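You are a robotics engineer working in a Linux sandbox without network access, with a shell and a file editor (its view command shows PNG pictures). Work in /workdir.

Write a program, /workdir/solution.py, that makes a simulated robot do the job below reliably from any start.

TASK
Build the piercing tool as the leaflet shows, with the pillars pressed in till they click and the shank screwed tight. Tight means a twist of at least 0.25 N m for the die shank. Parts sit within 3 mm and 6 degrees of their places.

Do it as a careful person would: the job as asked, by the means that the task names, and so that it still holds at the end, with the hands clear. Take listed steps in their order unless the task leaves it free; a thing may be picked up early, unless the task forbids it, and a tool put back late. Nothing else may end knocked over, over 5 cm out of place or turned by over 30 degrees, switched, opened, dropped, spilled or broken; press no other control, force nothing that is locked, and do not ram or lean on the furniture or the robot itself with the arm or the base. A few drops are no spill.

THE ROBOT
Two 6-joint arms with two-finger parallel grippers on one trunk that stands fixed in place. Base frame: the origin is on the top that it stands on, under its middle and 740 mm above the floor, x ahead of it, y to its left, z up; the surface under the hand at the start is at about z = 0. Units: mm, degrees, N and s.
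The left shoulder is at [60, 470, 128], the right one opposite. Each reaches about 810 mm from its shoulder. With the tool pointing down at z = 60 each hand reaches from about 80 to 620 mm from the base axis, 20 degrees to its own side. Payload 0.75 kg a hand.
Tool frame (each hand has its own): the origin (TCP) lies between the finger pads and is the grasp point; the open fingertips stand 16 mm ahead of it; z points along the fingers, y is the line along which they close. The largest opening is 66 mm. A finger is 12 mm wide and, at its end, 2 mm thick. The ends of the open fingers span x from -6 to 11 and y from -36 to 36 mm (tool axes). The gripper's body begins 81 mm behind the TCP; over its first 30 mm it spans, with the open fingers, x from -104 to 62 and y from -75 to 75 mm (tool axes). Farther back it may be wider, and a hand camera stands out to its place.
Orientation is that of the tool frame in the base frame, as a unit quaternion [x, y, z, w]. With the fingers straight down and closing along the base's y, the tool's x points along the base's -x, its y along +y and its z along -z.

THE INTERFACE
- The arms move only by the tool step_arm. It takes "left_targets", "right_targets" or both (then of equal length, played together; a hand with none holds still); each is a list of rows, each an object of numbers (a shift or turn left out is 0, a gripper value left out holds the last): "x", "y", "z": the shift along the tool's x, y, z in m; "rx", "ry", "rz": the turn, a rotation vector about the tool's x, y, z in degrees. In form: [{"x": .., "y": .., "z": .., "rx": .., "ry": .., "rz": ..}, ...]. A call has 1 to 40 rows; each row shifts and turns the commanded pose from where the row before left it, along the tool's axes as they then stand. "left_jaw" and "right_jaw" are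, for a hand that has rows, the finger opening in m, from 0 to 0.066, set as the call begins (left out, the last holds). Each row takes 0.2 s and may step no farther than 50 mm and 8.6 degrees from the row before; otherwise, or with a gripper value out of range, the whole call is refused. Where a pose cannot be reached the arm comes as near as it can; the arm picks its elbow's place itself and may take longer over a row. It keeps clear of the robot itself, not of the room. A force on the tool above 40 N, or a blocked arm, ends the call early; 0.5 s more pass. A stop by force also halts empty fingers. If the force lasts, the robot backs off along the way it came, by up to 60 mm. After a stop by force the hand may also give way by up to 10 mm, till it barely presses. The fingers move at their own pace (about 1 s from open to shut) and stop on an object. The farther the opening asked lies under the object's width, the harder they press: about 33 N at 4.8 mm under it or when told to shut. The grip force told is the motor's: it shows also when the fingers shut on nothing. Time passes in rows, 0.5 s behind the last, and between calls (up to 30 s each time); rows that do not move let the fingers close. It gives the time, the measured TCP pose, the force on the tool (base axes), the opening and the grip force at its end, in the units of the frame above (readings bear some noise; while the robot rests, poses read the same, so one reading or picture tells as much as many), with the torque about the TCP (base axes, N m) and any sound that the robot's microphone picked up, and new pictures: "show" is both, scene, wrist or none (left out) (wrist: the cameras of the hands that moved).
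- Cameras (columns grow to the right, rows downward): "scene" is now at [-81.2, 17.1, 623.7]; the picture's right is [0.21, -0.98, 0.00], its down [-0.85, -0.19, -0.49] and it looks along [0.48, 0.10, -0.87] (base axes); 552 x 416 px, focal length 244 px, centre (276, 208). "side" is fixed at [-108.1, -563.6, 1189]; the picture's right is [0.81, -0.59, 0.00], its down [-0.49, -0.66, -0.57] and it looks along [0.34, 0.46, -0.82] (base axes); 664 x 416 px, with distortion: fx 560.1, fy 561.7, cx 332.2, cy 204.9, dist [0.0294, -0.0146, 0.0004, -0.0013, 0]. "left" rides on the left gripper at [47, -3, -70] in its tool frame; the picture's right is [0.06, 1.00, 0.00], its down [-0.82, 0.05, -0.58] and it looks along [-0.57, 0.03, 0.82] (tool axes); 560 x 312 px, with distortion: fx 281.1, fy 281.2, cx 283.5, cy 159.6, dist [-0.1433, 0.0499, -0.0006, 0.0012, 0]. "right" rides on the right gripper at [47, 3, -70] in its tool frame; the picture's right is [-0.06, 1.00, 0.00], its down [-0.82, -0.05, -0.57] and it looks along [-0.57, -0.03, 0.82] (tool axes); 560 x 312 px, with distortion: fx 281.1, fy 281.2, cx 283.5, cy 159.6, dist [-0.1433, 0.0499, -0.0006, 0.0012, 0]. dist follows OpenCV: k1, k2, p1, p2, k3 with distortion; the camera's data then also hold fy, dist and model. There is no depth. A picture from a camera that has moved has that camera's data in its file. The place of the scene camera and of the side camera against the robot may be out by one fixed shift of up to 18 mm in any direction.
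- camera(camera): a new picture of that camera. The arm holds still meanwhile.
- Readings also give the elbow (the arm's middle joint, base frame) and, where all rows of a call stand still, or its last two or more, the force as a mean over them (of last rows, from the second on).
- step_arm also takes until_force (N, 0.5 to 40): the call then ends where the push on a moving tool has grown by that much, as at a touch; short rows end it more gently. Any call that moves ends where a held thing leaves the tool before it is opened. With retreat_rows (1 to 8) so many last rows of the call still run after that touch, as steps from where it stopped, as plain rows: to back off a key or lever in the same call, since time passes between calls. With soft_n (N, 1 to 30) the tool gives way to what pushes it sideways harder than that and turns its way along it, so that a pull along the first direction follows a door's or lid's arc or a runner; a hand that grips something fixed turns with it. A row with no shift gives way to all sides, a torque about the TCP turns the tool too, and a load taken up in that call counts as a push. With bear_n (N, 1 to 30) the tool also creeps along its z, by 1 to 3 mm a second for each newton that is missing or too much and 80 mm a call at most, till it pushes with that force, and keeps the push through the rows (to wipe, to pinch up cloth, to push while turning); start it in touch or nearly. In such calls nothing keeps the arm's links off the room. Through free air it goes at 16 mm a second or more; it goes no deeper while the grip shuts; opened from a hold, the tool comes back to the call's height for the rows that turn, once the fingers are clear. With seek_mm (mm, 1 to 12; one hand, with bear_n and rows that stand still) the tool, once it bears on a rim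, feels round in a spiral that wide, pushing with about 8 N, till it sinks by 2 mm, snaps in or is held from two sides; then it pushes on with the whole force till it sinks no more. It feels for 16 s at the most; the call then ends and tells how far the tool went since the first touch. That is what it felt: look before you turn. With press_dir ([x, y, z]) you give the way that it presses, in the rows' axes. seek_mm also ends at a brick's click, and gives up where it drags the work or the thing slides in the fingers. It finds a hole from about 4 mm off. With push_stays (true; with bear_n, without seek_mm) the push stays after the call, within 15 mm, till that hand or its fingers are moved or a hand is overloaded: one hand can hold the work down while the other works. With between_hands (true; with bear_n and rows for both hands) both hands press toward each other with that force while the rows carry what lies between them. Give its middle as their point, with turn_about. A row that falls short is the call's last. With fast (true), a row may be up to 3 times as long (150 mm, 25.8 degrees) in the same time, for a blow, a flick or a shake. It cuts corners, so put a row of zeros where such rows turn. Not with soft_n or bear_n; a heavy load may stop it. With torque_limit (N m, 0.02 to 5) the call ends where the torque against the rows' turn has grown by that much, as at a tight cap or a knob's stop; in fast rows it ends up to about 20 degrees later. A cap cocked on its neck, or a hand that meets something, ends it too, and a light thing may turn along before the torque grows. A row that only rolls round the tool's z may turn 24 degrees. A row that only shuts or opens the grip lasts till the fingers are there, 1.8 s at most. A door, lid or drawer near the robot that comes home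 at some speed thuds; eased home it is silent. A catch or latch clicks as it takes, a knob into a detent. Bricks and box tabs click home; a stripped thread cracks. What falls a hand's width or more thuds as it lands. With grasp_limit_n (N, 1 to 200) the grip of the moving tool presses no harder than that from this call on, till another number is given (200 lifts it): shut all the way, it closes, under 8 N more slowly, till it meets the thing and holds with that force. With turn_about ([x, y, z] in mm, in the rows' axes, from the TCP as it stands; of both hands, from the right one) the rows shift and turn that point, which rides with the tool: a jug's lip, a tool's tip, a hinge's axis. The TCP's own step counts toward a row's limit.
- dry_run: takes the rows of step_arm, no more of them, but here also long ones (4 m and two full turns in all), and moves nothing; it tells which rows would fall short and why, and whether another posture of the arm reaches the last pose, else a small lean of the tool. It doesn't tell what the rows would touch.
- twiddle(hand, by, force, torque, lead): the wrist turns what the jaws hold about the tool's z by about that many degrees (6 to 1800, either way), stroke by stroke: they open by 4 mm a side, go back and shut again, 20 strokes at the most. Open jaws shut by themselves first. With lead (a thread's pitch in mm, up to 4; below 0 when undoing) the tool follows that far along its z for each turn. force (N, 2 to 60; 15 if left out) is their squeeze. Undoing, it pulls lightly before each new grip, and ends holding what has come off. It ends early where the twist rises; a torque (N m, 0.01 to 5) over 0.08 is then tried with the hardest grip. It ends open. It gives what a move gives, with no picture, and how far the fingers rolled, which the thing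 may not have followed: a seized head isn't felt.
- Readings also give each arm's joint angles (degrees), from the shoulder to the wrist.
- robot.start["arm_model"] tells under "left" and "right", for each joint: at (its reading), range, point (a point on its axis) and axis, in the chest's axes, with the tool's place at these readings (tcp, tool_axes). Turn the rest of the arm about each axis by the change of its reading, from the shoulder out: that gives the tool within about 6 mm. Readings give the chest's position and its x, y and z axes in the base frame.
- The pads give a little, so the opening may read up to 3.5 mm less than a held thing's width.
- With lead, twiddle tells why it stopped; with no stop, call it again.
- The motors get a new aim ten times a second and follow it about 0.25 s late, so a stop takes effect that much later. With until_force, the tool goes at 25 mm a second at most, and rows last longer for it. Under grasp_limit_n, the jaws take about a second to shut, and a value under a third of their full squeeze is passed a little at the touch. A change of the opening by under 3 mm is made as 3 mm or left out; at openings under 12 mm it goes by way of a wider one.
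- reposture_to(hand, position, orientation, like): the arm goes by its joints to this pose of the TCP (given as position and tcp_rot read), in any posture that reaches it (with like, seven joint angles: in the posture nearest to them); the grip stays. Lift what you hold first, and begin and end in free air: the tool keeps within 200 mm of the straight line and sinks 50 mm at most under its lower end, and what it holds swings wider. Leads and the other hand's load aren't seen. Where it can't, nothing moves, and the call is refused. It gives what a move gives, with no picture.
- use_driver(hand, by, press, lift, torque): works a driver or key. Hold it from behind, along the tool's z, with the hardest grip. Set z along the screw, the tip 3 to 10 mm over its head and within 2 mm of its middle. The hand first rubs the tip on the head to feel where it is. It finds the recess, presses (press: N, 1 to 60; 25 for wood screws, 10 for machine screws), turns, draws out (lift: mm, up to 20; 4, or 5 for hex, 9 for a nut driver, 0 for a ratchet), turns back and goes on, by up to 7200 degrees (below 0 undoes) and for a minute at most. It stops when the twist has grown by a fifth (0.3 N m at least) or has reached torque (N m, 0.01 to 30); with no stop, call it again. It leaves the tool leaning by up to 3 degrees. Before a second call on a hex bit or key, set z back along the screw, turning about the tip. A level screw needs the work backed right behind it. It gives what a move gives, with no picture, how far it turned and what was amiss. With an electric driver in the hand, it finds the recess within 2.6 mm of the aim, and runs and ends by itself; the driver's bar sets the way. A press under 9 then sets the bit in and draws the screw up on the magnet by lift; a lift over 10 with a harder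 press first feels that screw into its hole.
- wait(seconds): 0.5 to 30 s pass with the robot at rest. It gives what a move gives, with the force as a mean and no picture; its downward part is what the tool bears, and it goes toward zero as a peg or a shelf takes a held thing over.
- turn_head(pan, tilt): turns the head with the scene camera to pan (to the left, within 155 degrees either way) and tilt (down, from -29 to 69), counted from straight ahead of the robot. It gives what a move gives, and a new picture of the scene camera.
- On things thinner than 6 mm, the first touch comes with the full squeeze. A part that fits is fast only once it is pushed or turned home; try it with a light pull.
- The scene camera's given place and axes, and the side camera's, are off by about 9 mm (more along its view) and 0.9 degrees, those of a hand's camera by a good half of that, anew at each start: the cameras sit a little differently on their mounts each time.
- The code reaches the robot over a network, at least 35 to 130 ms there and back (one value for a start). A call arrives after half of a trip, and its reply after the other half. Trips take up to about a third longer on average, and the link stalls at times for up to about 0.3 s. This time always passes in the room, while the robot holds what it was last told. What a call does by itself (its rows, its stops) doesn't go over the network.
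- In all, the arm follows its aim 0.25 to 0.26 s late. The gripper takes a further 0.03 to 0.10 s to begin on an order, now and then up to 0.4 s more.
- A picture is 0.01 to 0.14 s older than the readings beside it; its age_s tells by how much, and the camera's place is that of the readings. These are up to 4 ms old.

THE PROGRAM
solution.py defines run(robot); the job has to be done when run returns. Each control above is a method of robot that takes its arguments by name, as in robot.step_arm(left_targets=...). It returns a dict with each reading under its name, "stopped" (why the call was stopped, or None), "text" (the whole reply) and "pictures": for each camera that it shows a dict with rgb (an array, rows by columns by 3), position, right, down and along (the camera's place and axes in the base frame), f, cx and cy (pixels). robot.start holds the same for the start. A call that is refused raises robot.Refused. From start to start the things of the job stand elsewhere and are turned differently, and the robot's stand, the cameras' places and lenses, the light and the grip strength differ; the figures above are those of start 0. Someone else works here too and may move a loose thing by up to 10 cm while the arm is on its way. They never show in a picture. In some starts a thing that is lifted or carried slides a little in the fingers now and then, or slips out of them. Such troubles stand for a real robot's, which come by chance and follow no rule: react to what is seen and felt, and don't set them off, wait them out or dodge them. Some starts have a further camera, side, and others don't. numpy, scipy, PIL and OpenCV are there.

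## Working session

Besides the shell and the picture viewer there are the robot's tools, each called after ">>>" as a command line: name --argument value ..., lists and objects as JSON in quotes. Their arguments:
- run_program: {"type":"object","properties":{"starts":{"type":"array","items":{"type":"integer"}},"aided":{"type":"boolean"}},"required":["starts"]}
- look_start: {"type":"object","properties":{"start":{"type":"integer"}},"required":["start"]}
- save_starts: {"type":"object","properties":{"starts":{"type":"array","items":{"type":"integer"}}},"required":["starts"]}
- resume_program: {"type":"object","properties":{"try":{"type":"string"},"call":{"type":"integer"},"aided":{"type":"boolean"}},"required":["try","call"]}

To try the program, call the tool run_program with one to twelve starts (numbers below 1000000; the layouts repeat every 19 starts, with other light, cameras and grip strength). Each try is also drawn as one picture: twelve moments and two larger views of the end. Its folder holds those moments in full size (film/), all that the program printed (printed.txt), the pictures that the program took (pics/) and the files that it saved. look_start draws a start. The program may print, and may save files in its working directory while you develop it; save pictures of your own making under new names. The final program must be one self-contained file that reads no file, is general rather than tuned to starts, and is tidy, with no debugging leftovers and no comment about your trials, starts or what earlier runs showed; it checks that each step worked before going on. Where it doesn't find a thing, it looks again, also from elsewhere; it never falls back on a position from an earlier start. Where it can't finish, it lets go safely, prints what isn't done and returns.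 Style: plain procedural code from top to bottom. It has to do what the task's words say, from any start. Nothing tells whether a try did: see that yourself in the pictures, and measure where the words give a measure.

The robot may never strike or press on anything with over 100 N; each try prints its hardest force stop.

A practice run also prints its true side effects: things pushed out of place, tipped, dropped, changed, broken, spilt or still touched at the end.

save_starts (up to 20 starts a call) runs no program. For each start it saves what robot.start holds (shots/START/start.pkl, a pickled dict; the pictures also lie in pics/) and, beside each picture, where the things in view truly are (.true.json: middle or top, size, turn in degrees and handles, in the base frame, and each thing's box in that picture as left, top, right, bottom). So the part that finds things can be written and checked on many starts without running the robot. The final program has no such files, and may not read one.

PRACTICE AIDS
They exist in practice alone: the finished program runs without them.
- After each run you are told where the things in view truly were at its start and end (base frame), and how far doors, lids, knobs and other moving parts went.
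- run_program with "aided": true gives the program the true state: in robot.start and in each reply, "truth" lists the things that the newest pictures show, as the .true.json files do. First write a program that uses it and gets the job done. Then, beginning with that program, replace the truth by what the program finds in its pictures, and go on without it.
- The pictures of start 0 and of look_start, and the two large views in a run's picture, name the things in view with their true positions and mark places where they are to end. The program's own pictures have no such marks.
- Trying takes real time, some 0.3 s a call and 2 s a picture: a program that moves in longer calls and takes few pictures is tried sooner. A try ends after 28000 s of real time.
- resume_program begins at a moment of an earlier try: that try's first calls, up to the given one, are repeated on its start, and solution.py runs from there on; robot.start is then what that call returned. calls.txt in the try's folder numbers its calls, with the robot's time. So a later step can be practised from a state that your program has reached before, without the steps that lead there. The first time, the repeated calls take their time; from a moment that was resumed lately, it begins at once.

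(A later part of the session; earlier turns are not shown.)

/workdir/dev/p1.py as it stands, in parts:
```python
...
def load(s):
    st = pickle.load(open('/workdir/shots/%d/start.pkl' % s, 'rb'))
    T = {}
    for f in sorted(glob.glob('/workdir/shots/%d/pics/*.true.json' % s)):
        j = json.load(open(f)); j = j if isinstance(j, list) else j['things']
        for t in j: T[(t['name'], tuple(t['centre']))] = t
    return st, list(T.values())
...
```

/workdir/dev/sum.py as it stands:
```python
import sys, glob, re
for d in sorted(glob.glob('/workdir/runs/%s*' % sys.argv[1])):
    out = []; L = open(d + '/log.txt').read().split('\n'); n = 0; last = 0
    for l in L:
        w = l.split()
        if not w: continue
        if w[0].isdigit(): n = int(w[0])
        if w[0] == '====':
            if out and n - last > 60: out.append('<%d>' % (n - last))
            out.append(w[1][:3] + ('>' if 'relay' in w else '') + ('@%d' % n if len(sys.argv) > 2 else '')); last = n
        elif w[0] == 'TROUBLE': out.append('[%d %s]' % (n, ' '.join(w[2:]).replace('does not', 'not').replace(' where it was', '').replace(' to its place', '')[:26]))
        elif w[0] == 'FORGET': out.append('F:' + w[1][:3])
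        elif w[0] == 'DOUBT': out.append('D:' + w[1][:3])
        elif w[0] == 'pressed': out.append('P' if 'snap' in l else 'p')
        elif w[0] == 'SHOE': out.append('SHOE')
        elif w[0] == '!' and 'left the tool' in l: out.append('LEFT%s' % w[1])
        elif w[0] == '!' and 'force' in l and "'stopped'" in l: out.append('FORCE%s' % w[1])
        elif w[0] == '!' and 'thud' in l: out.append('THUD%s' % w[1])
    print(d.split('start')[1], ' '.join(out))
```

>>> run_program --starts '[147,148,149,150,151,152,153,154,155,156,157,158]' --aided true

```text
start 147: the program ran to its end; ended at 1794 s after 749 calls; force stops 0; side effects: none; picture: runs/030_start147/film.png
truly, at the start (base frame, mm): die shoe middle [129.0, -179.0, 12.0], turned 108.0 degrees; die block middle [197.0, 234.0, 8.0], turned 97.0 degrees; stripper bridge middle [372.0, 243.0, 9.0], turned -118.0 degrees; punch plate middle [249.0, 111.0, 17.0], turned 0.0 degrees; dowel pin middle [401.0, -148.0, 31.0], turned -71.0 degrees; die button middle [468.0, -42.0, 11.0], turned 48.0 degrees; die spring middle [356.0, 31.0, 20.0], turned -66.0 degrees; pillar bush middle [233.0, -29.0, 12.0], turned 6.0 degrees; piercing punch middle [154.0, 17.0, 19.0], turned 95.0 degrees; dowel pin middle [416.0, -192.0, 31.0], turned -71.0 degrees; die button middle [358.0, -74.0, 11.0], turned 116.0 degrees; die spring middle [282.0, 215.0, 20.0], turned -29.0 degrees; pillar bush middle [239.0, -254.0, 12.0], turned -32.0 degrees; piercing punch middle [287.0, -97.0, 19.0], turned 44.0 degrees; die shank middle [448.0, 53.0, 21.0], turned 71.0 degrees; guide pillar middle [446.0, -132.0, 56.0], turned -71.0 degrees
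truly, at the end (base frame, mm): die shoe middle [129.0, -179.0, 12.0], turned 108.0 degrees; die block middle [129.0, -179.0, 32.0], turned 108.0 degrees; stripper bridge middle [129.0, -179.0, 49.0], turned -72.0 degrees; punch plate middle [129.0, -179.0, 86.0], turned -73.0 degrees; dowel pin middle [108.0, -152.0, 35.0], turned -28.0 degrees; die button middle [124.0, -165.0, 35.0], turned 156.0 degrees; die spring middle [148.0, -239.0, 44.0], turned -19.0 degrees; pillar bush middle [110.0, -118.0, 76.0], turned 7.0 degrees; piercing punch middle [125.0, -165.0, 70.0], turned -55.0 degrees; dowel pin middle [150.0, -206.0, 35.0], turned -39.0 degrees; die button middle [134.0, -193.0, 35.0], turned 149.0 degrees; die spring middle [110.0, -117.0, 44.0], turned -72.0 degrees; pillar bush middle [148.0, -240.0, 76.0], turned -32.0 degrees; piercing punch middle [133.0, -194.0, 70.0], turned 74.0 degrees; die shank middle [129.0, -179.0, 110.0], turned 32.0 degrees; guide pillar middle [110.0, -118.0, 54.0], turned -57.0 degrees

start 148: the program ran to its end; ended at 1669 s after 741 calls; force stops 0; side effects: none; picture: runs/030_start148/film.png
truly, at the start (base frame, mm): die shoe middle [340.0, 13.0, 12.0], turned -89.0 degrees; die block middle [257.0, 230.0, 8.0], turned 68.0 degrees; stripper bridge middle [347.0, 217.0, 9.0], turned -86.0 degrees; punch plate middle [141.0, -18.0, 17.0], turned 55.0 degrees; dowel pin middle [375.0, -126.0, 31.0], turned -95.0 degrees; die button middle [411.0, 191.0, 11.0], turned -94.0 degrees; die spring middle [127.0, 225.0, 20.0], turned 131.0 degrees; pillar bush middle [196.0, -156.0, 12.0], turned 37.0 degrees; piercing punch middle [251.0, -105.0, 19.0], turned 30.0 degrees; dowel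 pin middle [371.0, -172.0, 31.0], turned -95.0 degrees; die button middle [479.0, -62.0, 11.0], turned -174.0 degrees; die spring middle [387.0, 340.0, 20.0], turned -71.0 degrees; pillar bush middle [464.0, 22.0, 12.0], turned -92.0 degrees; piercing punch middle [392.0, -276.0, 19.0], turned -140.0 degrees; die shank middle [147.0, 139.0, 21.0], turned -56.0 degrees; guide pillar middle [423.0, -130.0, 56.0], turned -95.0 degrees
truly, at the end (base frame, mm): die shoe middle [340.0, 13.0, 12.0], turned -89.0 degrees; die block middle [340.0, 12.0, 32.0], turned 91.0 degrees; stripper bridge middle [340.0, 13.0, 49.0], turned -89.0 degrees; punch plate middle [340.0, 13.0, 86.0], turned 90.0 degrees; dowel pin middle [353.0, -19.0, 35.0], turned -59.0 degrees; die button middle [340.0, -3.0, 35.0], turned -138.0 degrees; die spring middle [340.0, 76.0, 44.0], turned 131.0 degrees; pillar bush middle [341.0, -51.0, 76.0], turned 26.0 degrees; piercing punch middle [341.0, 28.0, 70.0], turned -3.0 degrees; dowel pin middle [328.0, 44.0, 35.0], turned -88.0 degrees; die button middle [340.0, 27.0, 35.0], turned -57.0 degrees; die spring middle [342.0, -51.0, 44.0], turned -126.0 degrees; pillar bush middle [340.0, 77.0, 76.0], turned -109.0 degrees; piercing punch middle [340.0, -2.0, 70.0], turned -96.0 degrees; die shank middle [340.0, 13.0, 110.0], turned -64.0 degrees; guide pillar middle [341.0, -51.0, 54.0], turned -74.0 degrees

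start 149: the program ran to its end; ended at 1671 s after 731 calls; force stops 0; side effects: none; picture: runs/030_start149/film.png
truly, at the start (base frame, mm): die shoe middle [323.0, 63.0, 12.0], turned -96.0 degrees; die block middle [215.0, 190.0, 8.0], turned -100.0 degrees; stripper bridge middle [285.0, 350.0, 9.0], turned 47.0 degrees; punch plate middle [162.0, 1.0, 17.0], turned 74.0 degrees; dowel pin middle [381.0, -137.0, 31.0], turned -90.0 degrees; die button middle [140.0, 124.0, 11.0], turned 179.0 degrees; die spring middle [424.0, 257.0, 20.0], turned 2.0 degrees; pillar bush middle [357.0, -270.0, 12.0], turned -98.0 degrees; piercing punch middle [274.0, -266.0, 19.0], turned -63.0 degrees; dowel pin middle [381.0, -183.0, 31.0], turned -90.0 degrees; die button middle [413.0, -33.0, 11.0], turned -109.0 degrees; die spring middle [162.0, 311.0, 20.0], turned 127.0 degrees; pillar bush middle [244.0, -144.0, 12.0], turned -126.0 degrees; piercing punch middle [203.0, -249.0, 19.0], turned 42.0 degrees; die shank middle [338.0, 237.0, 21.0], turned -147.0 degrees; guide pillar middle [429.0, -137.0, 56.0], turned -90.0 degrees
truly, at the end (base frame, mm): die shoe middle [323.0, 63.0, 12.0], turned -96.0 degrees; die block middle [322.0, 62.0, 32.0], turned -96.0 degrees; stripper bridge middle [323.0, 62.0, 49.0], turned -96.0 degrees; punch plate middle [323.0, 63.0, 86.0], turned 83.0 degrees; dowel pin middle [314.0, 95.0, 35.0], turned -57.0 degrees; die button middle [324.0, 77.0, 35.0], turned -141.0 degrees; die spring middle [316.0, -2.0, 44.0], turned -20.0 degrees; pillar bush middle [316.0, -1.0, 76.0], turned -77.0 degrees; piercing punch middle [321.0, 48.0, 70.0], turned -39.0 degrees; dowel pin middle [331.0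, 29.0, 35.0], turned -39.0 degrees; die button middle [321.0, 47.0, 35.0], turned -40.0 degrees; die spring middle [330.0, 126.0, 44.0], turned 92.0 degrees; pillar bush middle [329.0, 127.0, 76.0], turned -118.0 degrees; piercing punch middle [325.0, 78.0, 70.0], turned 29.0 degrees; die shank middle [323.0, 63.0, 110.0], turned -163.0 degrees; guide pillar middle [316.0, -1.0, 54.0], turned -80.0 degrees

start 150: the program ran to its end; ended at 1936 s after 861 calls; force stops 0; side effects: none; picture: runs/030_start150/film.png
truly, at the start (base frame, mm): die shoe middle [339.0, 81.0, 12.0], turned -112.0 degrees; die block middle [367.0, 434.0, 8.0], turned -51.0 degrees; stripper bridge middle [344.0, 254.0, 9.0], turned -61.0 degrees; punch plate middle [124.0, 137.0, 17.0], turned -161.0 degrees; dowel pin middle [338.0, -124.0, 31.0], turned -89.0 degrees; die button middle [172.0, -45.0, 11.0], turned 116.0 degrees; die spring middle [257.0, 234.0, 20.0], turned 159.0 degrees; pillar bush middle [117.0, -209.0, 12.0], turned -3.0 degrees; piercing punch middle [467.0, -48.0, 19.0], turned -68.0 degrees; dowel pin middle [339.0, -170.0, 31.0], turned -89.0 degrees; die button middle [193.0, 15.0, 11.0], turned -40.0 degrees; die spring middle [199.0, 234.0, 20.0], turned 3.0 degrees; pillar bush middle [446.0, -274.0, 12.0], turned -29.0 degrees; piercing punch middle [135.0, 28.0, 19.0], turned 123.0 degrees; die shank middle [79.0, 232.0, 21.0], turned 68.0 degrees; guide pillar middle [386.0, -123.0, 56.0], turned -89.0 degrees
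truly, at the end (base frame, mm): die shoe middle [339.0, 81.0, 12.0], turned -112.0 degrees; die block middle [339.0, 81.0, 32.0], turned -111.0 degrees; stripper bridge middle [339.0, 81.0, 49.0], turned -112.0 degrees; punch plate middle [340.0, 81.0, 86.0], turned -113.0 degrees; dowel pin middle [339.0, 47.0, 35.0], turned -79.0 degrees; die button middle [334.0, 67.0, 35.0], turned 139.0 degrees; die spring middle [364.0, 140.0, 44.0], turned 120.0 degrees; pillar bush middle [364.0, 141.0, 76.0], turned 20.0 degrees; piercing punch middle [334.0, 67.0, 70.0], turned -57.0 degrees; dowel pin middle [340.0, 115.0, 35.0], turned -89.0 degrees; die button middle [345.0, 95.0, 35.0], turned 6.0 degrees; die spring middle [316.0, 21.0, 44.0], turned -79.0 degrees; pillar bush middle [315.0, 22.0, 76.0], turned -8.0 degrees; piercing punch middle [346.0, 95.0, 70.0], turned 101.0 degrees; die shank middle [340.0, 81.0, 110.0], turned 58.0 degrees; guide pillar middle [315.0, 22.0, 54.0], turned -97.0 degrees

start 151: the program ran to its end; ended at 2030 s after 888 calls; force stops 0; side effects: none; picture: runs/030_start151/film.png
truly, at the start (base frame, mm): die shoe middle [362.0, 53.0, 12.0], turned -66.0 degrees; die block middle [105.0, 102.0, 8.0], turned -15.0 degrees; stripper bridge middle [177.0, 356.0, 9.0], turned 88.0 degrees; punch plate middle [236.0, -163.0, 17.0], turned 99.0 degrees; dowel pin middle [396.0, -114.0, 31.0], turned -96.0 degrees; die button middle [434.0, -258.0, 11.0], turned 107.0 degrees; die spring middle [457.0, 215.0, 20.0], turned 52.0 degrees; pillar bush middle [391.0, 225.0, 12.0], turned -121.0 degrees; piercing punch middle [330.0, -251.0, 19.0], turned 140.0 degrees; dowel pin middle [391.0, -159.0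, 31.0], turned -96.0 degrees; die button middle [325.0, -319.0, 11.0], turned -155.0 degrees; die spring middle [317.0, 309.0, 20.0], turned -98.0 degrees; pillar bush middle [223.0, 132.0, 12.0], turned -67.0 degrees; piercing punch middle [163.0, -156.0, 19.0], turned -57.0 degrees; die shank middle [192.0, -19.0, 21.0], turned 179.0 degrees; guide pillar middle [444.0, -119.0, 56.0], turned -96.0 degrees
truly, at the end (base frame, mm): die shoe middle [361.0, 53.0, 12.0], turned -66.0 degrees; die block middle [362.0, 54.0, 32.0], turned -66.0 degrees; stripper bridge middle [361.0, 54.0, 49.0], turned -67.0 degrees; punch plate middle [362.0, 54.0, 86.0], turned 113.0 degrees; dowel pin middle [338.0, 79.0, 35.0], turned -100.0 degrees; die button middle [356.0, 69.0, 35.0], turned 159.0 degrees; die spring middle [387.0, -6.0, 44.0], turned 13.0 degrees; pillar bush middle [336.0, 112.0, 76.0], turned -144.0 degrees; dowel pin middle [385.0, 30.0, 35.0], turned -100.0 degrees; die button middle [368.0, 41.0, 35.0], turned -108.0 degrees; die spring middle [336.0, 112.0, 44.0], turned -125.0 degrees; pillar bush middle [387.0, -5.0, 76.0], turned -60.0 degrees; piercing punch middle [356.0, 68.0, 70.0], turned -56.0 degrees; die shank middle [362.0, 54.0, 110.0], turned -162.0 degrees; guide pillar middle [336.0, 112.0, 54.0], turned -53.0 degrees; guide pillar middle [387.0, -5.0, 54.0], turned -65.0 degrees

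start 152: the program ran to its end; ended at 1762 s after 753 calls; force stops 0; side effects: none; picture: runs/030_start152/film.png
truly, at the start (base frame, mm): die shoe middle [358.0, 71.0, 12.0], turned -94.0 degrees; die block middle [142.0, 210.0, 8.0], turned -36.0 degrees; stripper bridge middle [462.0, 282.0, 9.0], turned -111.0 degrees; punch plate middle [204.0, -118.0, 17.0], turned 91.0 degrees; dowel pin middle [354.0, -63.0, 31.0], turned -93.0 degrees; die button middle [375.0, 265.0, 11.0], turned -149.0 degrees; die spring middle [250.0, 113.0, 20.0], turned -110.0 degrees; pillar bush middle [469.0, -263.0, 12.0], turned 47.0 degrees; piercing punch middle [260.0, -99.0, 19.0], turned 97.0 degrees; dowel pin middle [352.0, -109.0, 31.0], turned -93.0 degrees; die button middle [402.0, -205.0, 11.0], turned -166.0 degrees; die spring middle [238.0, 203.0, 20.0], turned 84.0 degrees; pillar bush middle [483.0, 6.0, 12.0], turned 105.0 degrees; piercing punch middle [499.0, 104.0, 19.0], turned -38.0 degrees; die shank middle [227.0, 466.0, 21.0], turned -21.0 degrees; guide pillar middle [402.0, -65.0, 56.0], turned -93.0 degrees
truly, at the end (base frame, mm): die shoe middle [358.0, 71.0, 12.0], turned -95.0 degrees; die block middle [358.0, 72.0, 32.0], turned -94.0 degrees; stripper bridge middle [358.0, 72.0, 49.0], turned -94.0 degrees; punch plate middle [358.0, 71.0, 86.0], turned 85.0 degrees; die spring middle [353.0, 8.0, 44.0], turned -143.0 degrees; pillar bush middle [352.0, 7.0, 76.0], turned 148.0 degrees; piercing punch middle [359.0, 87.0, 70.0], turned 75.0 degrees; die button middle [359.0, 87.0, 35.0], turned -138.0 degrees; die spring middle [363.0, 134.0, 44.0], turned 64.0 degrees; pillar bush middle [363.0,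 135.0, 76.0], turned 114.0 degrees; piercing punch middle [356.0, 57.0, 70.0], turned 30.0 degrees; die shank middle [358.0, 71.0, 110.0], turned -89.0 degrees; guide pillar middle [363.0, 135.0, 54.0], turned -65.0 degrees; guide pillar middle [353.0, 7.0, 54.0], turned -109.0 degrees; lamination pack middle [394.0, -375.0, 46.0], turned -90.0 degrees; brass nut middle [333.0, -420.0, 8.0], turned -90.0 degrees

start 153: the program ran to its end; ended at 1725 s after 800 calls; force stops 0; side effects: none; picture: runs/030_start153/film.png
truly, at the start (base frame, mm): die shoe middle [346.0, 1.0, 12.0], turned -88.0 degrees; die block middle [161.0, 123.0, 8.0], turned -164.0 degrees; stripper bridge middle [225.0, 262.0, 9.0], turned -165.0 degrees; punch plate middle [166.0, -124.0, 17.0], turned 11.0 degrees; dowel pin middle [423.0, -127.0, 31.0], turned -90.0 degrees; die button middle [517.0, 290.0, 11.0], turned -136.0 degrees; die spring middle [353.0, 234.0, 20.0], turned 152.0 degrees; pillar bush middle [492.0, -2.0, 12.0], turned 127.0 degrees; piercing punch middle [278.0, -115.0, 19.0], turned 3.0 degrees; dowel pin middle [423.0, -173.0, 31.0], turned -90.0 degrees; die button middle [322.0, 187.0, 11.0], turned -76.0 degrees; die spring middle [445.0, 284.0, 20.0], turned -63.0 degrees; pillar bush middle [339.0, -286.0, 12.0], turned 162.0 degrees; piercing punch middle [317.0, -199.0, 19.0], turned -150.0 degrees; die shank middle [263.0, 413.0, 21.0], turned -102.0 degrees; guide pillar middle [471.0, -127.0, 56.0], turned -90.0 degrees
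truly, at the end (base frame, mm): die shoe middle [346.0, 1.0, 12.0], turned -88.0 degrees; die block middle [346.0, 1.0, 32.0], turned -88.0 degrees; stripper bridge middle [346.0, 1.0, 49.0], turned 92.0 degrees; punch plate middle [346.0, 1.0, 86.0], turned 91.0 degrees; dowel pin middle [359.0, -30.0, 35.0], turned -8.0 degrees; die button middle [347.0, -14.0, 35.0], turned 163.0 degrees; die spring middle [344.0, 65.0, 44.0], turned 92.0 degrees; pillar bush middle [344.0, 65.0, 76.0], turned 137.0 degrees; piercing punch middle [346.0, 16.0, 70.0], turned -36.0 degrees; dowel pin middle [333.0, 33.0, 35.0], turned -64.0 degrees; die button middle [345.0, 17.0, 35.0], turned -56.0 degrees; die spring middle [349.0, -62.0, 44.0], turned -124.0 degrees; pillar bush middle [348.0, -63.0, 76.0], turned 178.0 degrees; piercing punch middle [346.0, -14.0, 70.0], turned -118.0 degrees; die shank middle [346.0, 1.0, 110.0], turned -67.0 degrees; guide pillar middle [348.0, -63.0, 54.0], turned -72.0 degrees

start 154: the program crashed; ended at 2915 s after 840 calls; force stops 0; side effects: none; picture: runs/030_start154/film.png
truly, at the start (base frame, mm): die shoe middle [352.0, 24.0, 12.0], turned -88.0 degrees; die block middle [490.0, 417.0, 8.0], turned -34.0 degrees; stripper bridge middle [449.0, 169.0, 9.0], turned 179.0 degrees; punch plate middle [283.0, 228.0, 17.0], turned -91.0 degrees; dowel pin middle [449.0, -132.0, 31.0], turned -89.0 degrees; die button middle [430.0, 5.0, 11.0], turned 126.0 degrees; die spring middle [239.0, 15.0, 20.0], turned -92.0 degrees; pillar bush middle [444.0, 67.0, 12.0], turned -59.0 degrees; piercing punch middle [438.0, -252.0, 19.0], turned 36.0 degrees; dowel pin middle [449.0, -178.0, 31.0], turned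 -89.0 degrees; die button middle [493.0, -11.0, 11.0], turned -33.0 degrees; die spring middle [389.0, 344.0, 20.0], turned 3.0 degrees; pillar bush middle [169.0, -13.0, 12.0], turned 168.0 degrees; piercing punch middle [343.0, -215.0, 19.0], turned 69.0 degrees; die shank middle [360.0, 229.0, 21.0], turned 107.0 degrees; guide pillar middle [497.0, -132.0, 56.0], turned -89.0 degrees
truly, at the end (base frame, mm): die shoe middle [352.0, 24.0, 12.0], turned -88.0 degrees; die block middle [552.0, 488.0, 8.0], turned -37.0 degrees; stripper bridge middle [449.0, 169.0, 9.0], turned 179.0 degrees; punch plate middle [283.0, 228.0, 17.0], turned -91.0 degrees; dowel pin middle [338.0, 56.0, 35.0], turned -61.0 degrees; die button middle [430.0, 5.0, 11.0], turned 126.0 degrees; die spring middle [239.0, 15.0, 20.0], turned -92.0 degrees; pillar bush middle [444.0, 67.0, 12.0], turned -59.0 degrees; piercing punch middle [438.0, -252.0, 19.0], turned 36.0 degrees; dowel pin middle [365.0, -7.0, 35.0], turned -57.0 degrees; die button middle [493.0, -11.0, 11.0], turned -33.0 degrees; die spring middle [389.0, 344.0, 20.0], turned 3.0 degrees; pillar bush middle [169.0, -13.0, 12.0], turned 168.0 degrees; piercing punch middle [343.0, -215.0, 19.0], turned 69.0 degrees; die shank middle [360.0, 229.0, 21.0], turned 107.0 degrees; guide pillar middle [497.0, -132.0, 56.0], turned -89.0 degrees
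Traceback (most recent call last):
  File "solution.py", line 2377, in run
    try: _run(Spy(robot)); log('END', world.reply['time'])
         ~~~~^^^^^^^^^^^^
  File "solution.py", line 2246, in run
    fill_place(task)
    ~~~~~~~~~~^^^^^^
  File "solution.py", line 2211, in fill_place
    take_stock()
    ~~~~~~~~~~^^
  File "solution.py", line 2169, in take_stock
    search()
    ~~~~~~^^
  File "solution.py", line 1510, in search
    locate(part, shots)
    ~~~~~~^^^^^^^^^^^^^
  File "solution.py", line 1477, in locate
    shot = visit(arm, view_pose(arm, one.place + [0, 0, 15 + one.shape.middle[Z]], turn))
  File "solution.py", line 1458, in visit
    travel(arm, pose, 66)
    ~~~~~~^^^^^^^^^^^^^^^
  File "solution.py", line 941, in travel
    arrived = drive(arm, path, jaw, rest=3)
  File "solution.py", line 2346, in drive
    a0 = arm.angles; done = _drive(arm, path, jaw, rest, push, shake, **options)
                            ~~~~~~^^^^^^^^^^^^^^^^^^^^^^^^^^^^^^^^^^^^^^^^^^^^^^
  File "solution.py", line 840, in drive
    done = send(arm, aims + aims[-1:] * rest, jaw, **options)
  File "solution.py", line 815, in send
    take_in(world.robot.step_arm(**{arm.name + '_targets': rows[first:first + 40]}, **options))
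            ~~~~~~~~~~~~~~~~~~~~^^^^^^^^^^^^^^^^^^^^^^^^^^^^^^^^^^^^^^^^^^^^^^^^^^^^^^^^^^^^^^
  File "solution.py", line 2304, in call
    if r['time'] > 2900: log('TIME CAP'); raise RuntimeError('time cap')
                                          ^^^^^^^^^^^^^^^^^^^^^^^^^^^^^^
RuntimeError: time cap

start 155: the program ran to its end; ended at 1841 s after 779 calls; force stops 0; side effects: none; picture: runs/030_start155/film.png
truly, at the start (base frame, mm): die shoe middle [330.0, 207.0, 12.0], turned -98.0 degrees; die block middle [502.0, 522.0, 8.0], turned -68.0 degrees; stripper bridge middle [211.0, 371.0, 9.0], turned 177.0 degrees; punch plate middle [92.0, 159.0, 17.0], turned 139.0 degrees; dowel pin middle [395.0, 70.0, 31.0], turned -91.0 degrees; die button middle [388.0, -27.0, 11.0], turned 58.0 degrees; die spring middle [306.0, 422.0, 20.0], turned 160.0 degrees; pillar bush middle [469.0, 171.0, 12.0], turned 89.0 degrees; piercing punch middle [320.0, -31.0, 19.0], turned 158.0 degrees; dowel pin middle [395.0, 24.0, 31.0], turned -91.0 degrees; die button middle [491.0, 306.0, 11.0], turned 103.0 degrees; die spring middle [382.0, 520.0, 20.0], turned 169.0 degrees; pillar bush middle [131.0, 291.0, 12.0], turned 172.0 degrees; piercing punch middle [506.0, 263.0, 19.0], turned 58.0 degrees; die shank middle [435.0, 384.0, 21.0], turned 86.0 degrees; guide pillar middle [443.0, 70.0, 56.0], turned -91.0 degrees
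truly, at the end (base frame, mm): die shoe middle [330.0, 207.0, 12.0], turned -98.0 degrees; die block middle [329.0, 206.0, 32.0], turned -99.0 degrees; stripper bridge middle [330.0, 206.0, 49.0], turned 82.0 degrees; punch plate middle [330.0, 207.0, 86.0], turned 81.0 degrees; dowel pin middle [323.0, 240.0, 35.0], turned -148.0 degrees; die button middle [327.0, 192.0, 35.0], turned 52.0 degrees; die spring middle [339.0, 270.0, 44.0], turned 77.0 degrees; pillar bush middle [321.0, 144.0, 76.0], turned 80.0 degrees; piercing punch middle [333.0, 222.0, 70.0], turned 114.0 degrees; dowel pin middle [337.0, 173.0, 35.0], turned -155.0 degrees; die button middle [332.0, 221.0, 35.0], turned 166.0 degrees; die spring middle [321.0, 143.0, 44.0], turned 69.0 degrees; pillar bush middle [339.0, 270.0, 76.0], turned -169.0 degrees; piercing punch middle [327.0, 192.0, 70.0], turned -176.0 degrees; die shank middle [330.0, 207.0, 110.0], turned 29.0 degrees; guide pillar middle [321.0, 143.0, 54.0], turned -129.0 degrees

start 156: the program ran to its end; ended at 1702 s after 746 calls; force stops 0; side effects: none; picture: runs/030_start156/film.png
truly, at the start (base frame, mm): die shoe middle [359.0, 74.0, 12.0], turned -92.0 degrees; die block middle [215.0, 290.0, 8.0], turned -34.0 degrees; stripper bridge middle [398.0, 355.0, 9.0], turned -43.0 degrees; punch plate middle [152.0, 24.0, 17.0], turned 161.0 degrees; dowel pin middle [385.0, -84.0, 31.0], turned -98.0 degrees; die button middle [151.0, 103.0, 11.0], turned -36.0 degrees; die spring middle [417.0, 225.0, 20.0], turned -20.0 degrees; pillar bush middle [487.0, -4.0, 12.0], turned -126.0 degrees; piercing punch middle [354.0, 282.0, 19.0], turned -83.0 degrees; dowel pin middle [379.0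, -130.0, 31.0], turned -98.0 degrees; die button middle [438.0, 68.0, 11.0], turned 71.0 degrees; die spring middle [485.0, 62.0, 20.0], turned 160.0 degrees; pillar bush middle [270.0, -218.0, 12.0], turned -71.0 degrees; piercing punch middle [195.0, -78.0, 19.0], turned 178.0 degrees; die shank middle [373.0, 450.0, 21.0], turned 163.0 degrees; guide pillar middle [432.0, -90.0, 56.0], turned -98.0 degrees
truly, at the end (base frame, mm): die shoe middle [360.0, 74.0, 12.0], turned -92.0 degrees; die block middle [359.0, 75.0, 32.0], turned -92.0 degrees; stripper bridge middle [360.0, 75.0, 49.0], turned -92.0 degrees; punch plate middle [360.0, 74.0, 86.0], turned 88.0 degrees; dowel pin middle [349.0, 107.0, 35.0], turned -91.0 degrees; die button middle [359.0, 59.0, 35.0], turned -37.0 degrees; die spring middle [362.0, 137.0, 44.0], turned -71.0 degrees; pillar bush middle [362.0, 138.0, 76.0], turned -143.0 degrees; piercing punch middle [359.0, 59.0, 70.0], turned 31.0 degrees; dowel pin middle [370.0, 42.0, 35.0], turned -62.0 degrees; die spring middle [357.0, 10.0, 44.0], turned 139.0 degrees; pillar bush middle [357.0, 11.0, 76.0], turned -75.0 degrees; piercing punch middle [361.0, 89.0, 70.0], turned 165.0 degrees; die shank middle [360.0, 74.0, 110.0], turned 38.0 degrees; guide pillar middle [362.0, 138.0, 54.0], turned -106.0 degrees; guide pillar middle [357.0, 10.0, 54.0], turned -78.0 degrees

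start 157: the program ran to its end; ended at 2032 s after 901 calls; force stops 0; side effects: none; picture: runs/030_start157/film.png
truly, at the start (base frame, mm): die shoe middle [356.0, 1.0, 12.0], turned -92.0 degrees; die block middle [278.0, 179.0, 8.0], turned -143.0 degrees; stripper bridge middle [475.0, 195.0, 9.0], turned -108.0 degrees; punch plate middle [179.0, -75.0, 17.0], turned 25.0 degrees; dowel pin middle [396.0, -165.0, 31.0], turned -96.0 degrees; die button middle [461.0, -31.0, 11.0], turned -6.0 degrees; die spring middle [159.0, 312.0, 20.0], turned -113.0 degrees; pillar bush middle [331.0, -275.0, 12.0], turned 115.0 degrees; piercing punch middle [174.0, 44.0, 19.0], turned 166.0 degrees; dowel pin middle [392.0, -210.0, 31.0], turned -96.0 degrees; die button middle [454.0, 73.0, 11.0], turned -3.0 degrees; die spring middle [244.0, 271.0, 20.0], turned -110.0 degrees; pillar bush middle [519.0, -238.0, 12.0], turned 167.0 degrees; piercing punch middle [409.0, -280.0, 19.0], turned -122.0 degrees; die shank middle [409.0, 292.0, 21.0], turned -106.0 degrees; guide pillar middle [444.0, -169.0, 56.0], turned -96.0 degrees
truly, at the end (base frame, mm): die shoe middle [356.0, 1.0, 12.0], turned -92.0 degrees; die block middle [356.0, 1.0, 32.0], turned -92.0 degrees; stripper bridge middle [356.0, 1.0, 49.0], turned -92.0 degrees; punch plate middle [355.0, 0.0, 86.0], turned 87.0 degrees; dowel pin middle [366.0, -31.0, 35.0], turned -59.0 degrees; die button middle [355.0, -14.0, 35.0], turned 42.0 degrees; die spring middle [353.0, -63.0, 44.0], turned -132.0 degrees; pillar bush middle [353.0, -63.0, 76.0], turned 136.0 degrees; piercing punch middle [356.0, 15.0, 70.0], turned 145.0 degrees; dowel pin middle [345.0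, 34.0, 35.0], turned -36.0 degrees; die button middle [356.0, 16.0, 35.0], turned -28.0 degrees; die spring middle [359.0, 64.0, 44.0], turned -148.0 degrees; pillar bush middle [359.0, 65.0, 76.0], turned -167.0 degrees; piercing punch middle [354.0, -15.0, 70.0], turned -81.0 degrees; die shank middle [355.0, 0.0, 110.0], turned -140.0 degrees; guide pillar middle [353.0, -63.0, 54.0], turned -76.0 degrees

start 158: the program ran to its end; ended at 2154 s after 931 calls; force stops 0; side effects: none; picture: runs/030_start158/film.png
truly, at the start (base frame, mm): die shoe middle [198.0, 207.0, 12.0], turned -26.0 degrees; die block middle [438.0, 435.0, 8.0], turned -119.0 degrees; stripper bridge middle [367.0, 257.0, 9.0], turned 86.0 degrees; punch plate middle [120.0, -102.0, 17.0], turned 110.0 degrees; dowel pin middle [345.0, -145.0, 31.0], turned -77.0 degrees; die button middle [419.0, 95.0, 11.0], turned 38.0 degrees; die spring middle [355.0, 139.0, 20.0], turned -73.0 degrees; pillar bush middle [200.0, -275.0, 12.0], turned 40.0 degrees; piercing punch middle [454.0, -32.0, 19.0], turned -119.0 degrees; dowel pin middle [355.0, -190.0, 31.0], turned -77.0 degrees; die button middle [377.0, 345.0, 11.0], turned 127.0 degrees; die spring middle [245.0, 348.0, 20.0], turned 171.0 degrees; pillar bush middle [387.0, -23.0, 12.0], turned -109.0 degrees; piercing punch middle [292.0, 1.0, 19.0], turned 80.0 degrees; die shank middle [357.0, 49.0, 21.0], turned -53.0 degrees; guide pillar middle [392.0, -134.0, 56.0], turned -77.0 degrees
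truly, at the end (base frame, mm): die shoe middle [198.0, 206.0, 12.0], turned -26.0 degrees; die block middle [197.0, 206.0, 32.0], turned 154.0 degrees; stripper bridge middle [197.0, 207.0, 49.0], turned 154.0 degrees; punch plate middle [197.0, 206.0, 86.0], turned 154.0 degrees; dowel pin middle [163.0, 210.0, 35.0], turned -60.0 degrees; die button middle [211.0, 200.0, 35.0], turned 98.0 degrees; die spring middle [256.0, 178.0, 44.0], turned -69.0 degrees; pillar bush middle [140.0, 235.0, 76.0], turned 59.0 degrees; piercing punch middle [184.0, 213.0, 70.0], turned -97.0 degrees; dowel pin middle [231.0, 203.0, 35.0], turned -60.0 degrees; die button middle [184.0, 213.0, 35.0], turned 138.0 degrees; die spring middle [140.0, 234.0, 44.0], turned 175.0 degrees; pillar bush middle [256.0, 178.0, 76.0], turned -105.0 degrees; piercing punch middle [210.0, 199.0, 70.0], turned 99.0 degrees; die shank middle [197.0, 206.0, 110.0], turned -55.0 degrees; guide pillar middle [140.0, 234.0, 54.0], turned -40.0 degrees
```

```bash
cd /workdir; python dev/sum.py 030 x | cut -c1-260 | head -80; grep -n "TROUBLE\|FORGET\|CAND\|FIND\|====\|DOUBT" runs/030_start154/log.txt | cut -c1-330 | sed -n 17,60p
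```

```text
147 dow@37 dow@65 blo>@92 blo@110 but@141 but@168 bri>@201 bri@220 pil@251 P pil@298 P spr@340 spr@379 bus@415 [418 bush not show] D:bus F:bus bus@440 bus@471 pla>@500 pla@520 p pun@574 pun@604 sha@636
148 dow@37 dow@67 blo@105 but@133 but@160 bri@194 pil@223 P pil@271 P spr@315 spr@352 bus@385 bus@419 LEFT436 F:bus [437 bush is not] bus@453 pla@482 pun@510 pun@562 sha@598
149 dow@37 dow@70 blo@105 but@138 but@181 bri@213 pil@243 P pil>@289 pil@309 P spr@357 spr@395 bus@431 bus@462 pla@492 pun@525 pun>@557 pun@575 sha@608
150 dow@37 dow@64 blo@101 but@132 p <64> but@196 p bri@250 pil@277 P pil>@327 pil@347 P spr@395 spr@432 bus@469 bus>@502 bus@520 pla@557 p pun@608 pun@637 sha@686
151 dow@37 dow@66 blo@97 but>@130 but@148 but>@187 but@205 bri>@233 bri@252 pil@279 P pil>@326 pil@346 P spr@395 spr@434 bus@471 bus@504 pla>@535 pla@556 p p p <84> pun@640 pun@699 sha@748
152 dow@37 dow@69 blo@102 but@136 but>@171 but@189 bri@227 pil@253 P pil@302 P spr@349 spr@386 bus@418 bus@449 pla>@485 pla@508 pun@538 pun@593 sha@628
153 dow@37 dow@96 blo@132 but@164 but@214 p bri@270 pil@300 P pil@347 P spr@393 spr@427 bus@459 bus@491 pla@522 p pun@576 pun@608 sha@644
154 dow@37 dow@72 blo@106 LEFT119 F:blo [120 block is not] [302 block is nowhere to be see] [482 block is nowhere to be see] [663 block is nowhere to be see]
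155 dow@37 dow@69 blo@99 but@129 p but@179 bri@227 pil@257 P pil@301 P spr@345 spr@386 bus@419 bus@453 pla@483 p <65> pun@548 pun@581 sha@634
156 dow@37 dow@77 blo@121 but@152 but@187 bri@228 pil@254 P pil>@298 pil@317 P spr@360 spr@400 bus@437 bus@467 pla@499 pun@529 pun@561 sha@598
157 dow@37 dow@71 LEFT85 F:dow p F:dow [118 dowel is not] <63> sta@134 dow@156 blo@191 but@224 p <68> but@292 bri@328 pil@359 P pil@407 P spr@450 spr>@484 spr@505 bus@545 bus@575 pla@608 p pun@664 pun@702 sha@762
158 dow>@37 dow@59 dow>@95 dow@116 blo@144 but@173 p <106> but@279 bri@313 pil>@343 pil@366 P pil>@411 pil@431 P spr@477 spr@509 bus@547 bus>@578 bus@596 p pla@647 p p p <105> pun@752 pun@782 sha@813
128:==== block left 0 2.2 t 243.8
142:FORGET block [503. 414. 114.] [([482.0, 432.0, 8.0], [0.0, 16.0], 0, -33.0)]
143:TROUBLE the block is not where it was
152:CAND block 3 4 [('U', [492.0, 432.0], 0.87), ('U', [468.0, 438.0], 0.11), ('U', [471.0, 444.0], 0.11), ('U', [471.0, 441.0], 0.09)] [([482.0, 432.0, 8.0], [0.0, 16.0], 0, -33.0)]
159:CAND block 4 1 [('U', [492.0, 432.0], 0.26)] [([552.0, 488.0, 8.0], [0.0, 16.0], 0, -37.0)]
160:FIND block 4 None
194:CAND block 16 15 [('U', [465.0, -426.0], 0.23), ('U', [3.0, 15.0], 0.23), ('U', [0.0, 45.0], 0.21), ('U', [558.0, -3.0], 0.19), ('U', [549.0, 240.0], 0.19)] [([552.0, 488.0, 8.0], [0.0, 16.0], 0, -37.0)]
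199:CAND block 3 6 [('U', [441.0, -405.0], 0.37), ('U', [465.0, -426.0], 0.33), ('U', [405.0, -426.0], 0.25), ('U', [531.0, -429.0], 0.22), ('U', [510.0, -357.0], 0.19)] [([552.0, 488.0, 8.0], [0.0, 16.0], 0, -37.0)]
200:FIND block 3 None
208:CAND block 4 5 [('U', [3.0, 15.0], 0.24), ('U', [33.0, -36.0], 0.23), ('U', [6.0, -126.0], 0.22), ('U', [60.0, -42.0], 0.18), ('U', [0.0, -75.0], 0.17)] [([552.0, 488.0, 8.0], [0.0, 16.0], 0, -37.0)]
209:FIND block 4 None
216:CAND block 4 5 [('U', [36.0, -54.0], 0.25), ('U', [0.0, 45.0], 0.24), ('U', [69.0, -66.0], 0.23), ('U', [6.0, -69.0], 0.15), ('U', [36.0, 12.0], 0.15)] [([552.0, 488.0, 8.0], [0.0, 16.0], 0, -37.0)]
217:FIND block 4 None
223:CAND block 3 7 [('U', [555.0, 18.0], 0.21), ('U', [555.0, 0.0], 0.19), ('U', [558.0, -3.0], 0.17), ('U', [552.0, 21.0], 0.17), ('U', [531.0, 0.0], 0.16)] [([552.0, 488.0, 8.0], [0.0, 16.0], 0, -37.0)]
224:FIND block 3 None
259:CAND block 16 22 [('U', [0.0, 30.0], 0.21), ('U', [24.0, 9.0], 0.17), ('U', [516.0, -468.0], 0.17), ('U', [534.0, -378.0], 0.16), ('U', [468.0, -426.0], 0.15)] [([552.0, 488.0, 8.0], [0.0, 16.0], 0, -37.0)]
267:CAND block 4 6 [('U', [0.0, 30.0], 0.25), ('U', [60.0, -57.0], 0.24), ('U', [0.0, -81.0], 0.24), ('U', [36.0, -84.0], 0.23), ('U', [36.0, -51.0], 0.23)] [([552.0, 488.0, 8.0], [0.0, 16.0], 0, -37.0)]
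268:FIND block 4 None
275:CAND block 4 8 [('U', [54.0, -33.0], 0.24), ('U', [0.0, 30.0], 0.24), ('U', [24.0, 9.0], 0.24), ('U', [30.0, -39.0], 0.22), ('U', [105.0, -117.0], 0.21)] [([552.0, 488.0, 8.0], [0.0, 16.0], 0, -37.0)]
276:FIND block 4 None
280:CAND block 2 4 [('U', [516.0, -468.0], 0.24), ('U', [534.0, -378.0], 0.21), ('U', [525.0, -441.0], 0.19), ('U', [504.0, -345.0], 0.17)] [([552.0, 488.0, 8.0], [0.0, 16.0], 0, -37.0)]
281:FIND block 2 None
286:CAND block 3 4 [('U', [516.0, -468.0], 0.24), ('U', [522.0, -441.0], 0.2), ('U', [534.0, -378.0], 0.19), ('U', [504.0, -345.0], 0.18)] [([552.0, 488.0, 8.0], [0.0, 16.0], 0, -37.0)]
287:FIND block 3 None
322:CAND block 16 20 [('U', [570.0, -132.0], 0.21), ('U', [462.0, -432.0], 0.21), ('U', [558.0, -99.0], 0.2), ('U', [555.0, -99.0], 0.2), ('U', [555.0, -102.0], 0.2)] [([552.0, 488.0, 8.0], [0.0, 16.0], 0, -37.0)]
329:CAND block 4 10 [('U', [558.0, -99.0], 0.24), ('U', [558.0, -96.0], 0.24), ('U', [555.0, -99.0], 0.23), ('U', [570.0, -132.0], 0.21), ('U', [522.0, -114.0], 0.2)] [([552.0, 488.0, 8.0], [0.0, 16.0], 0, -37.0)]
330:FIND block 4 None
335:CAND block 3 8 [('U', [402.0, -423.0], 0.52), ('U', [459.0, -432.0], 0.25), ('U', [441.0, -405.0], 0.25), ('U', [402.0, -468.0], 0.24), ('U', [600.0, -426.0], 0.22)] [([552.0, 488.0, 8.0], [0.0, 16.0], 0, -37.0)]
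336:FIND block 3 None
343:CAND block 4 11 [('U', [555.0, -102.0], 0.25), ('U', [567.0, -135.0], 0.24), ('U', [555.0, -99.0], 0.24), ('U', [552.0, -102.0], 0.24), ('U', [522.0, -117.0], 0.2)] [([552.0, 488.0, 8.0], [0.0, 16.0], 0, -37.0)]
344:FIND block 4 None
347:CAND block 2 5 [('U', [420.0, -456.0], 0.24), ('U', [459.0, -432.0], 0.23), ('U', [519.0, -429.0], 0.21), ('U', [525.0, -438.0], 0.18), ('U', [573.0, -432.0], 0.18)] [([552.0, 488.0, 8.0], [0.0, 16.0], 0, -37.0)]
348:FIND block 2 None
349:TROUBLE the block is nowhere to be seen
359:CAND block 3 0 [] [([552.0, 488.0, 8.0], [0.0, 16.0], 0, -37.0)]
393:CAND block 16 12 [('U', [0.0, 42.0], 0.21), ('U', [0.0, 9.0], 0.2), ('U', [546.0, 240.0], 0.2), ('U', [543.0, 240.0], 0.19), ('U', [540.0, 243.0], 0.18)] [([552.0, 488.0, 8.0], [0.0, 16.0], 0, -37.0)]
401:CAND block 4 5 [('U', [0.0, 42.0], 0.24), ('U', [63.0, -66.0], 0.24), ('U', [6.0, -57.0], 0.23), ('U', [36.0, 18.0], 0.21), ('U', [36.0, -54.0], 0.2)] [([552.0, 488.0, 8.0], [0.0, 16.0], 0, -37.0)]
402:FIND block 4 None
409:CAND block 4 5 [('U', [6.0, -123.0], 0.26), ('U', [0.0, 9.0], 0.23), ('U', [33.0, -39.0], 0.2), ('U', [0.0, -69.0], 0.2), ('U', [63.0, -42.0], 0.14)] [([552.0, 488.0, 8.0], [0.0, 16.0], 0, -37.0)]
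410:FIND block 4 None
417:CAND block 4 3 [('U', [543.0, 240.0], 0.2), ('U', [546.0, 240.0], 0.19), ('U', [540.0, 243.0], 0.18)] [([552.0, 488.0, 8.0], [0.0, 16.0], 0, -37.0)]
418:FIND block 4 None
423:CAND block 3 1 [('U', [549.0, 21.0], 0.18)] [([552.0, 488.0, 8.0], [0.0, 16.0], 0, -37.0)]
424:FIND block 3 None
```

```bash
cd /workdir; sed -n 128,162p runs/030_start154/log.txt | cut -c1-220; cat dev/mont.py | head -20; grep -n "SNAP" runs/030_start154/log.txt | head; python - <<'E'
import numpy as np, cv2
R=np.load('/workdir/runs/030_start154/room.npz')['room']; H=((R==0)*(np.arange(16)[:,None,None]+1)).max(0)
im=cv2.applyColorMap((H*15).astype(np.uint8),cv2.COLORMAP_JET); im[H==0]=255
cv2.circle(im,(552//3,(488+660)//3),4,(0,0,0),-1)
cv2.imwrite('/workdir/v/m2.png',cv2.resize(np.ascontiguousarray(im.transpose(1,0,2)[::-1,::-1]),None,fx=1.5,fy=1.5))
E
```

```text
==== block left 0 2.2 t 243.8
107 r n25 [318. -430. 260.] miss [-1.9 0.7 0.1] F [2. -0. 2.] w 65.9
108 l n16 [504. 415. 76.] miss [0.7 1.2 -0.1] F [0. -0. 1.] w 65.9
109 LOOK l [-0.3 -0.1 0.7 0.1 -0. -0.] block:0.96/2.5/0.8
110 l n4 [505. 413. 44.] miss [0.9 -1.2 -1.1] F [0. 0. 1.] w 65.9
111 LOOK l [0.1 -0.2 0. 0. -0. -0.] block:0.96/1.1/0.7
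112 l n5 [503. 416. 24.] miss [-0.6 2.1 -0.3] F [0. -1. 1.] w 65.9
113 LOOK l [0.1 -0.1 -0.1 0. -0. 0.1] block:0.84/1.0/0.9
114 l n4 [502. 414. 18.] miss [-1.4 -0.1 -0.1] F [1. 1. 1.] w 65.9
115 l n2 [503. 414. 20.] miss [-0.5 -0.1 1.1] F [-4. 0. -1.] w 65.9
117 l n6 [503. 414. 32.] miss [-0.5 0.1 -0.6] F [1. -1. -7.] w 49.8 push -1.0
118 LOOK l [-0. 0. 0. 0. -0. -0.] err [778. -304.7 -0.2] z 12 tilt 0/0.4 yaw 54.0/54.3 block:0.83/2.6/0.4
! 119 step_arm {'stopped': 'stopped in row 9 (left hand): the held thing left the tool; the commanded pose is now the measured one'}
120 l n31 [506. 412. 134.] miss [95.9 409.4 40.4] F [-1. 1. -2.] w 0.0
FORGET block [503. 414. 114.] [([482.0, 432.0, 8.0], [0.0, 16.0], 0, -33.0)]
TROUBLE the block is not where it was
122 l n7 [504. 412. 175.] miss [-0.5 0.1 0.5] F [1. -1. -2.] w 8.0
SNAP 122 block
123 l n15 [211. 340. 203.] miss [0.7 0.6 2.6] F [2. 0. 1.] w 65.7
124 LOOK l [0.2 0.1 0.2 -0. -0. -0.1] shoe:1.00/1.4/0.1 plate:0.82/0.4/0.6 bridge:0.72/0.3/0.5 shank:0.92/0.3/1.0 spring:0.98/0.5/0.4 dowel:1.00/0.4/0.1
125 l n9 [350. 300. 199.] miss [-0.4 0.3 -1.2] F [-2. -1. -1.] w 65.7
126 LOOK l [0.1 -0.2 0. -0. -0. 0.1] plate:0.91/1.0/0.7 bridge:0.83/0.4/0.4 shank:0.74/0.3/0.4 spring:0.90/0.4/0.5 bush:0.69/0.3/0.8 button:0.63/0.3/0.3
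127 l n10 [370. 471. 200.] miss [-0.3 0.7 -0.1] F [3. -0. 1.] w 65.7
128 LOOK l [0.4 0. 0.1 -0. 0. 0.1] plate:0.97/1.8/0.4 shank:0.92/0.7/1.3 spring:1.00/0.4/0.5
CAND block 3 4 [('U', [492.0, 432.0], 0.87), ('U', [468.0, 438.0], 0.11), ('U', [471.0, 444.0], 0.11), ('U', [471.0, 441.0], 0.09)] [([482.0, 432.0, 8.0], [0.0, 16.0], 0, -33.0)]
129 l n15 [443. 403. 69.] miss [-0.6 -1.6 0.2] F [0. 0. 2.] w 65.7
130 LOOK l [-0. 0. -0. 0. 0. -0.]
131 l n28 [449. 467. 70.] miss [-0.3 -0.6 1.4] F [0. -0. 1.] w 65.7
132 LOOK l [-0. 0. -0. 0. 0. -0.]
133 l n12 [436. 437. 69.] miss [-0.5 0.3 0.1] F [3. 0. -0.] w 65.7
134 LOOK l [0.2 -0.3 -0.2 0. 0. -0.] spring:0.97/2.9/0.6
CAND block 4 1 [('U', [492.0, 432.0], 0.26)] [([552.0, 488.0, 8.0], [0.0, 16.0], 0, -37.0)]
FIND block 4 None
135 l n21 [340. 129. 220.] miss [0.8 -0.3 -0.1] F [-5. 0. -2.] w 65.7
136 LOOK l [-0.2 0.3 0. 0. 0. 0.] shoe:0.90/1.0/0.7 rack:0.99/0.4/0.6 plate:1.00/0.4/1.1 bridge:0.84/0.3/0.5 shank:0.64/0.3/0.4 spring:1.00/0.3/0.4 bush:0.68/0.2/0.6 bush:0.74/0.5/0.5 button:0.83/0.2/0.5 button:0.67/0.2/
import sys, cv2, numpy as np, glob
# usage: mont.py RUN out cols crop(x0,y0,x1,y1|all) n...
run, out, cols, crop = sys.argv[1:5]; cols = int(cols)
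ims = []
for n in sys.argv[5:]:
    im = cv2.imread('/workdir/runs/%s/o%04d.jpg' % (run, int(n)))
    if crop != 'all':
        x0, y0, x1, y1 = map(int, crop.split(',')); im = im[y0:y1, x0:x1].copy()
        s = 1400 / cols / im.shape[1]; im = cv2.resize(im, None, fx=s, fy=s, interpolation=cv2.INTER_CUBIC)
        cv2.putText(im, n, (5, 20), 0, 0.7, (0, 255, 255), 2)
    ims.append(im)
while len(ims) % cols: ims.append(0 * ims[0])
cv2.imwrite('/workdir/v/%s.png' % out, np.vstack([np.hstack(ims[i:i + cols]) for i in range(0, len(ims), cols)]))
3:SNAP 4 dowel
87:SNAP 72 dowel
127:SNAP 106 block
145:SNAP 122 block
351:SNAP 304 block
554:SNAP 484 block
758:SNAP 665 block
```

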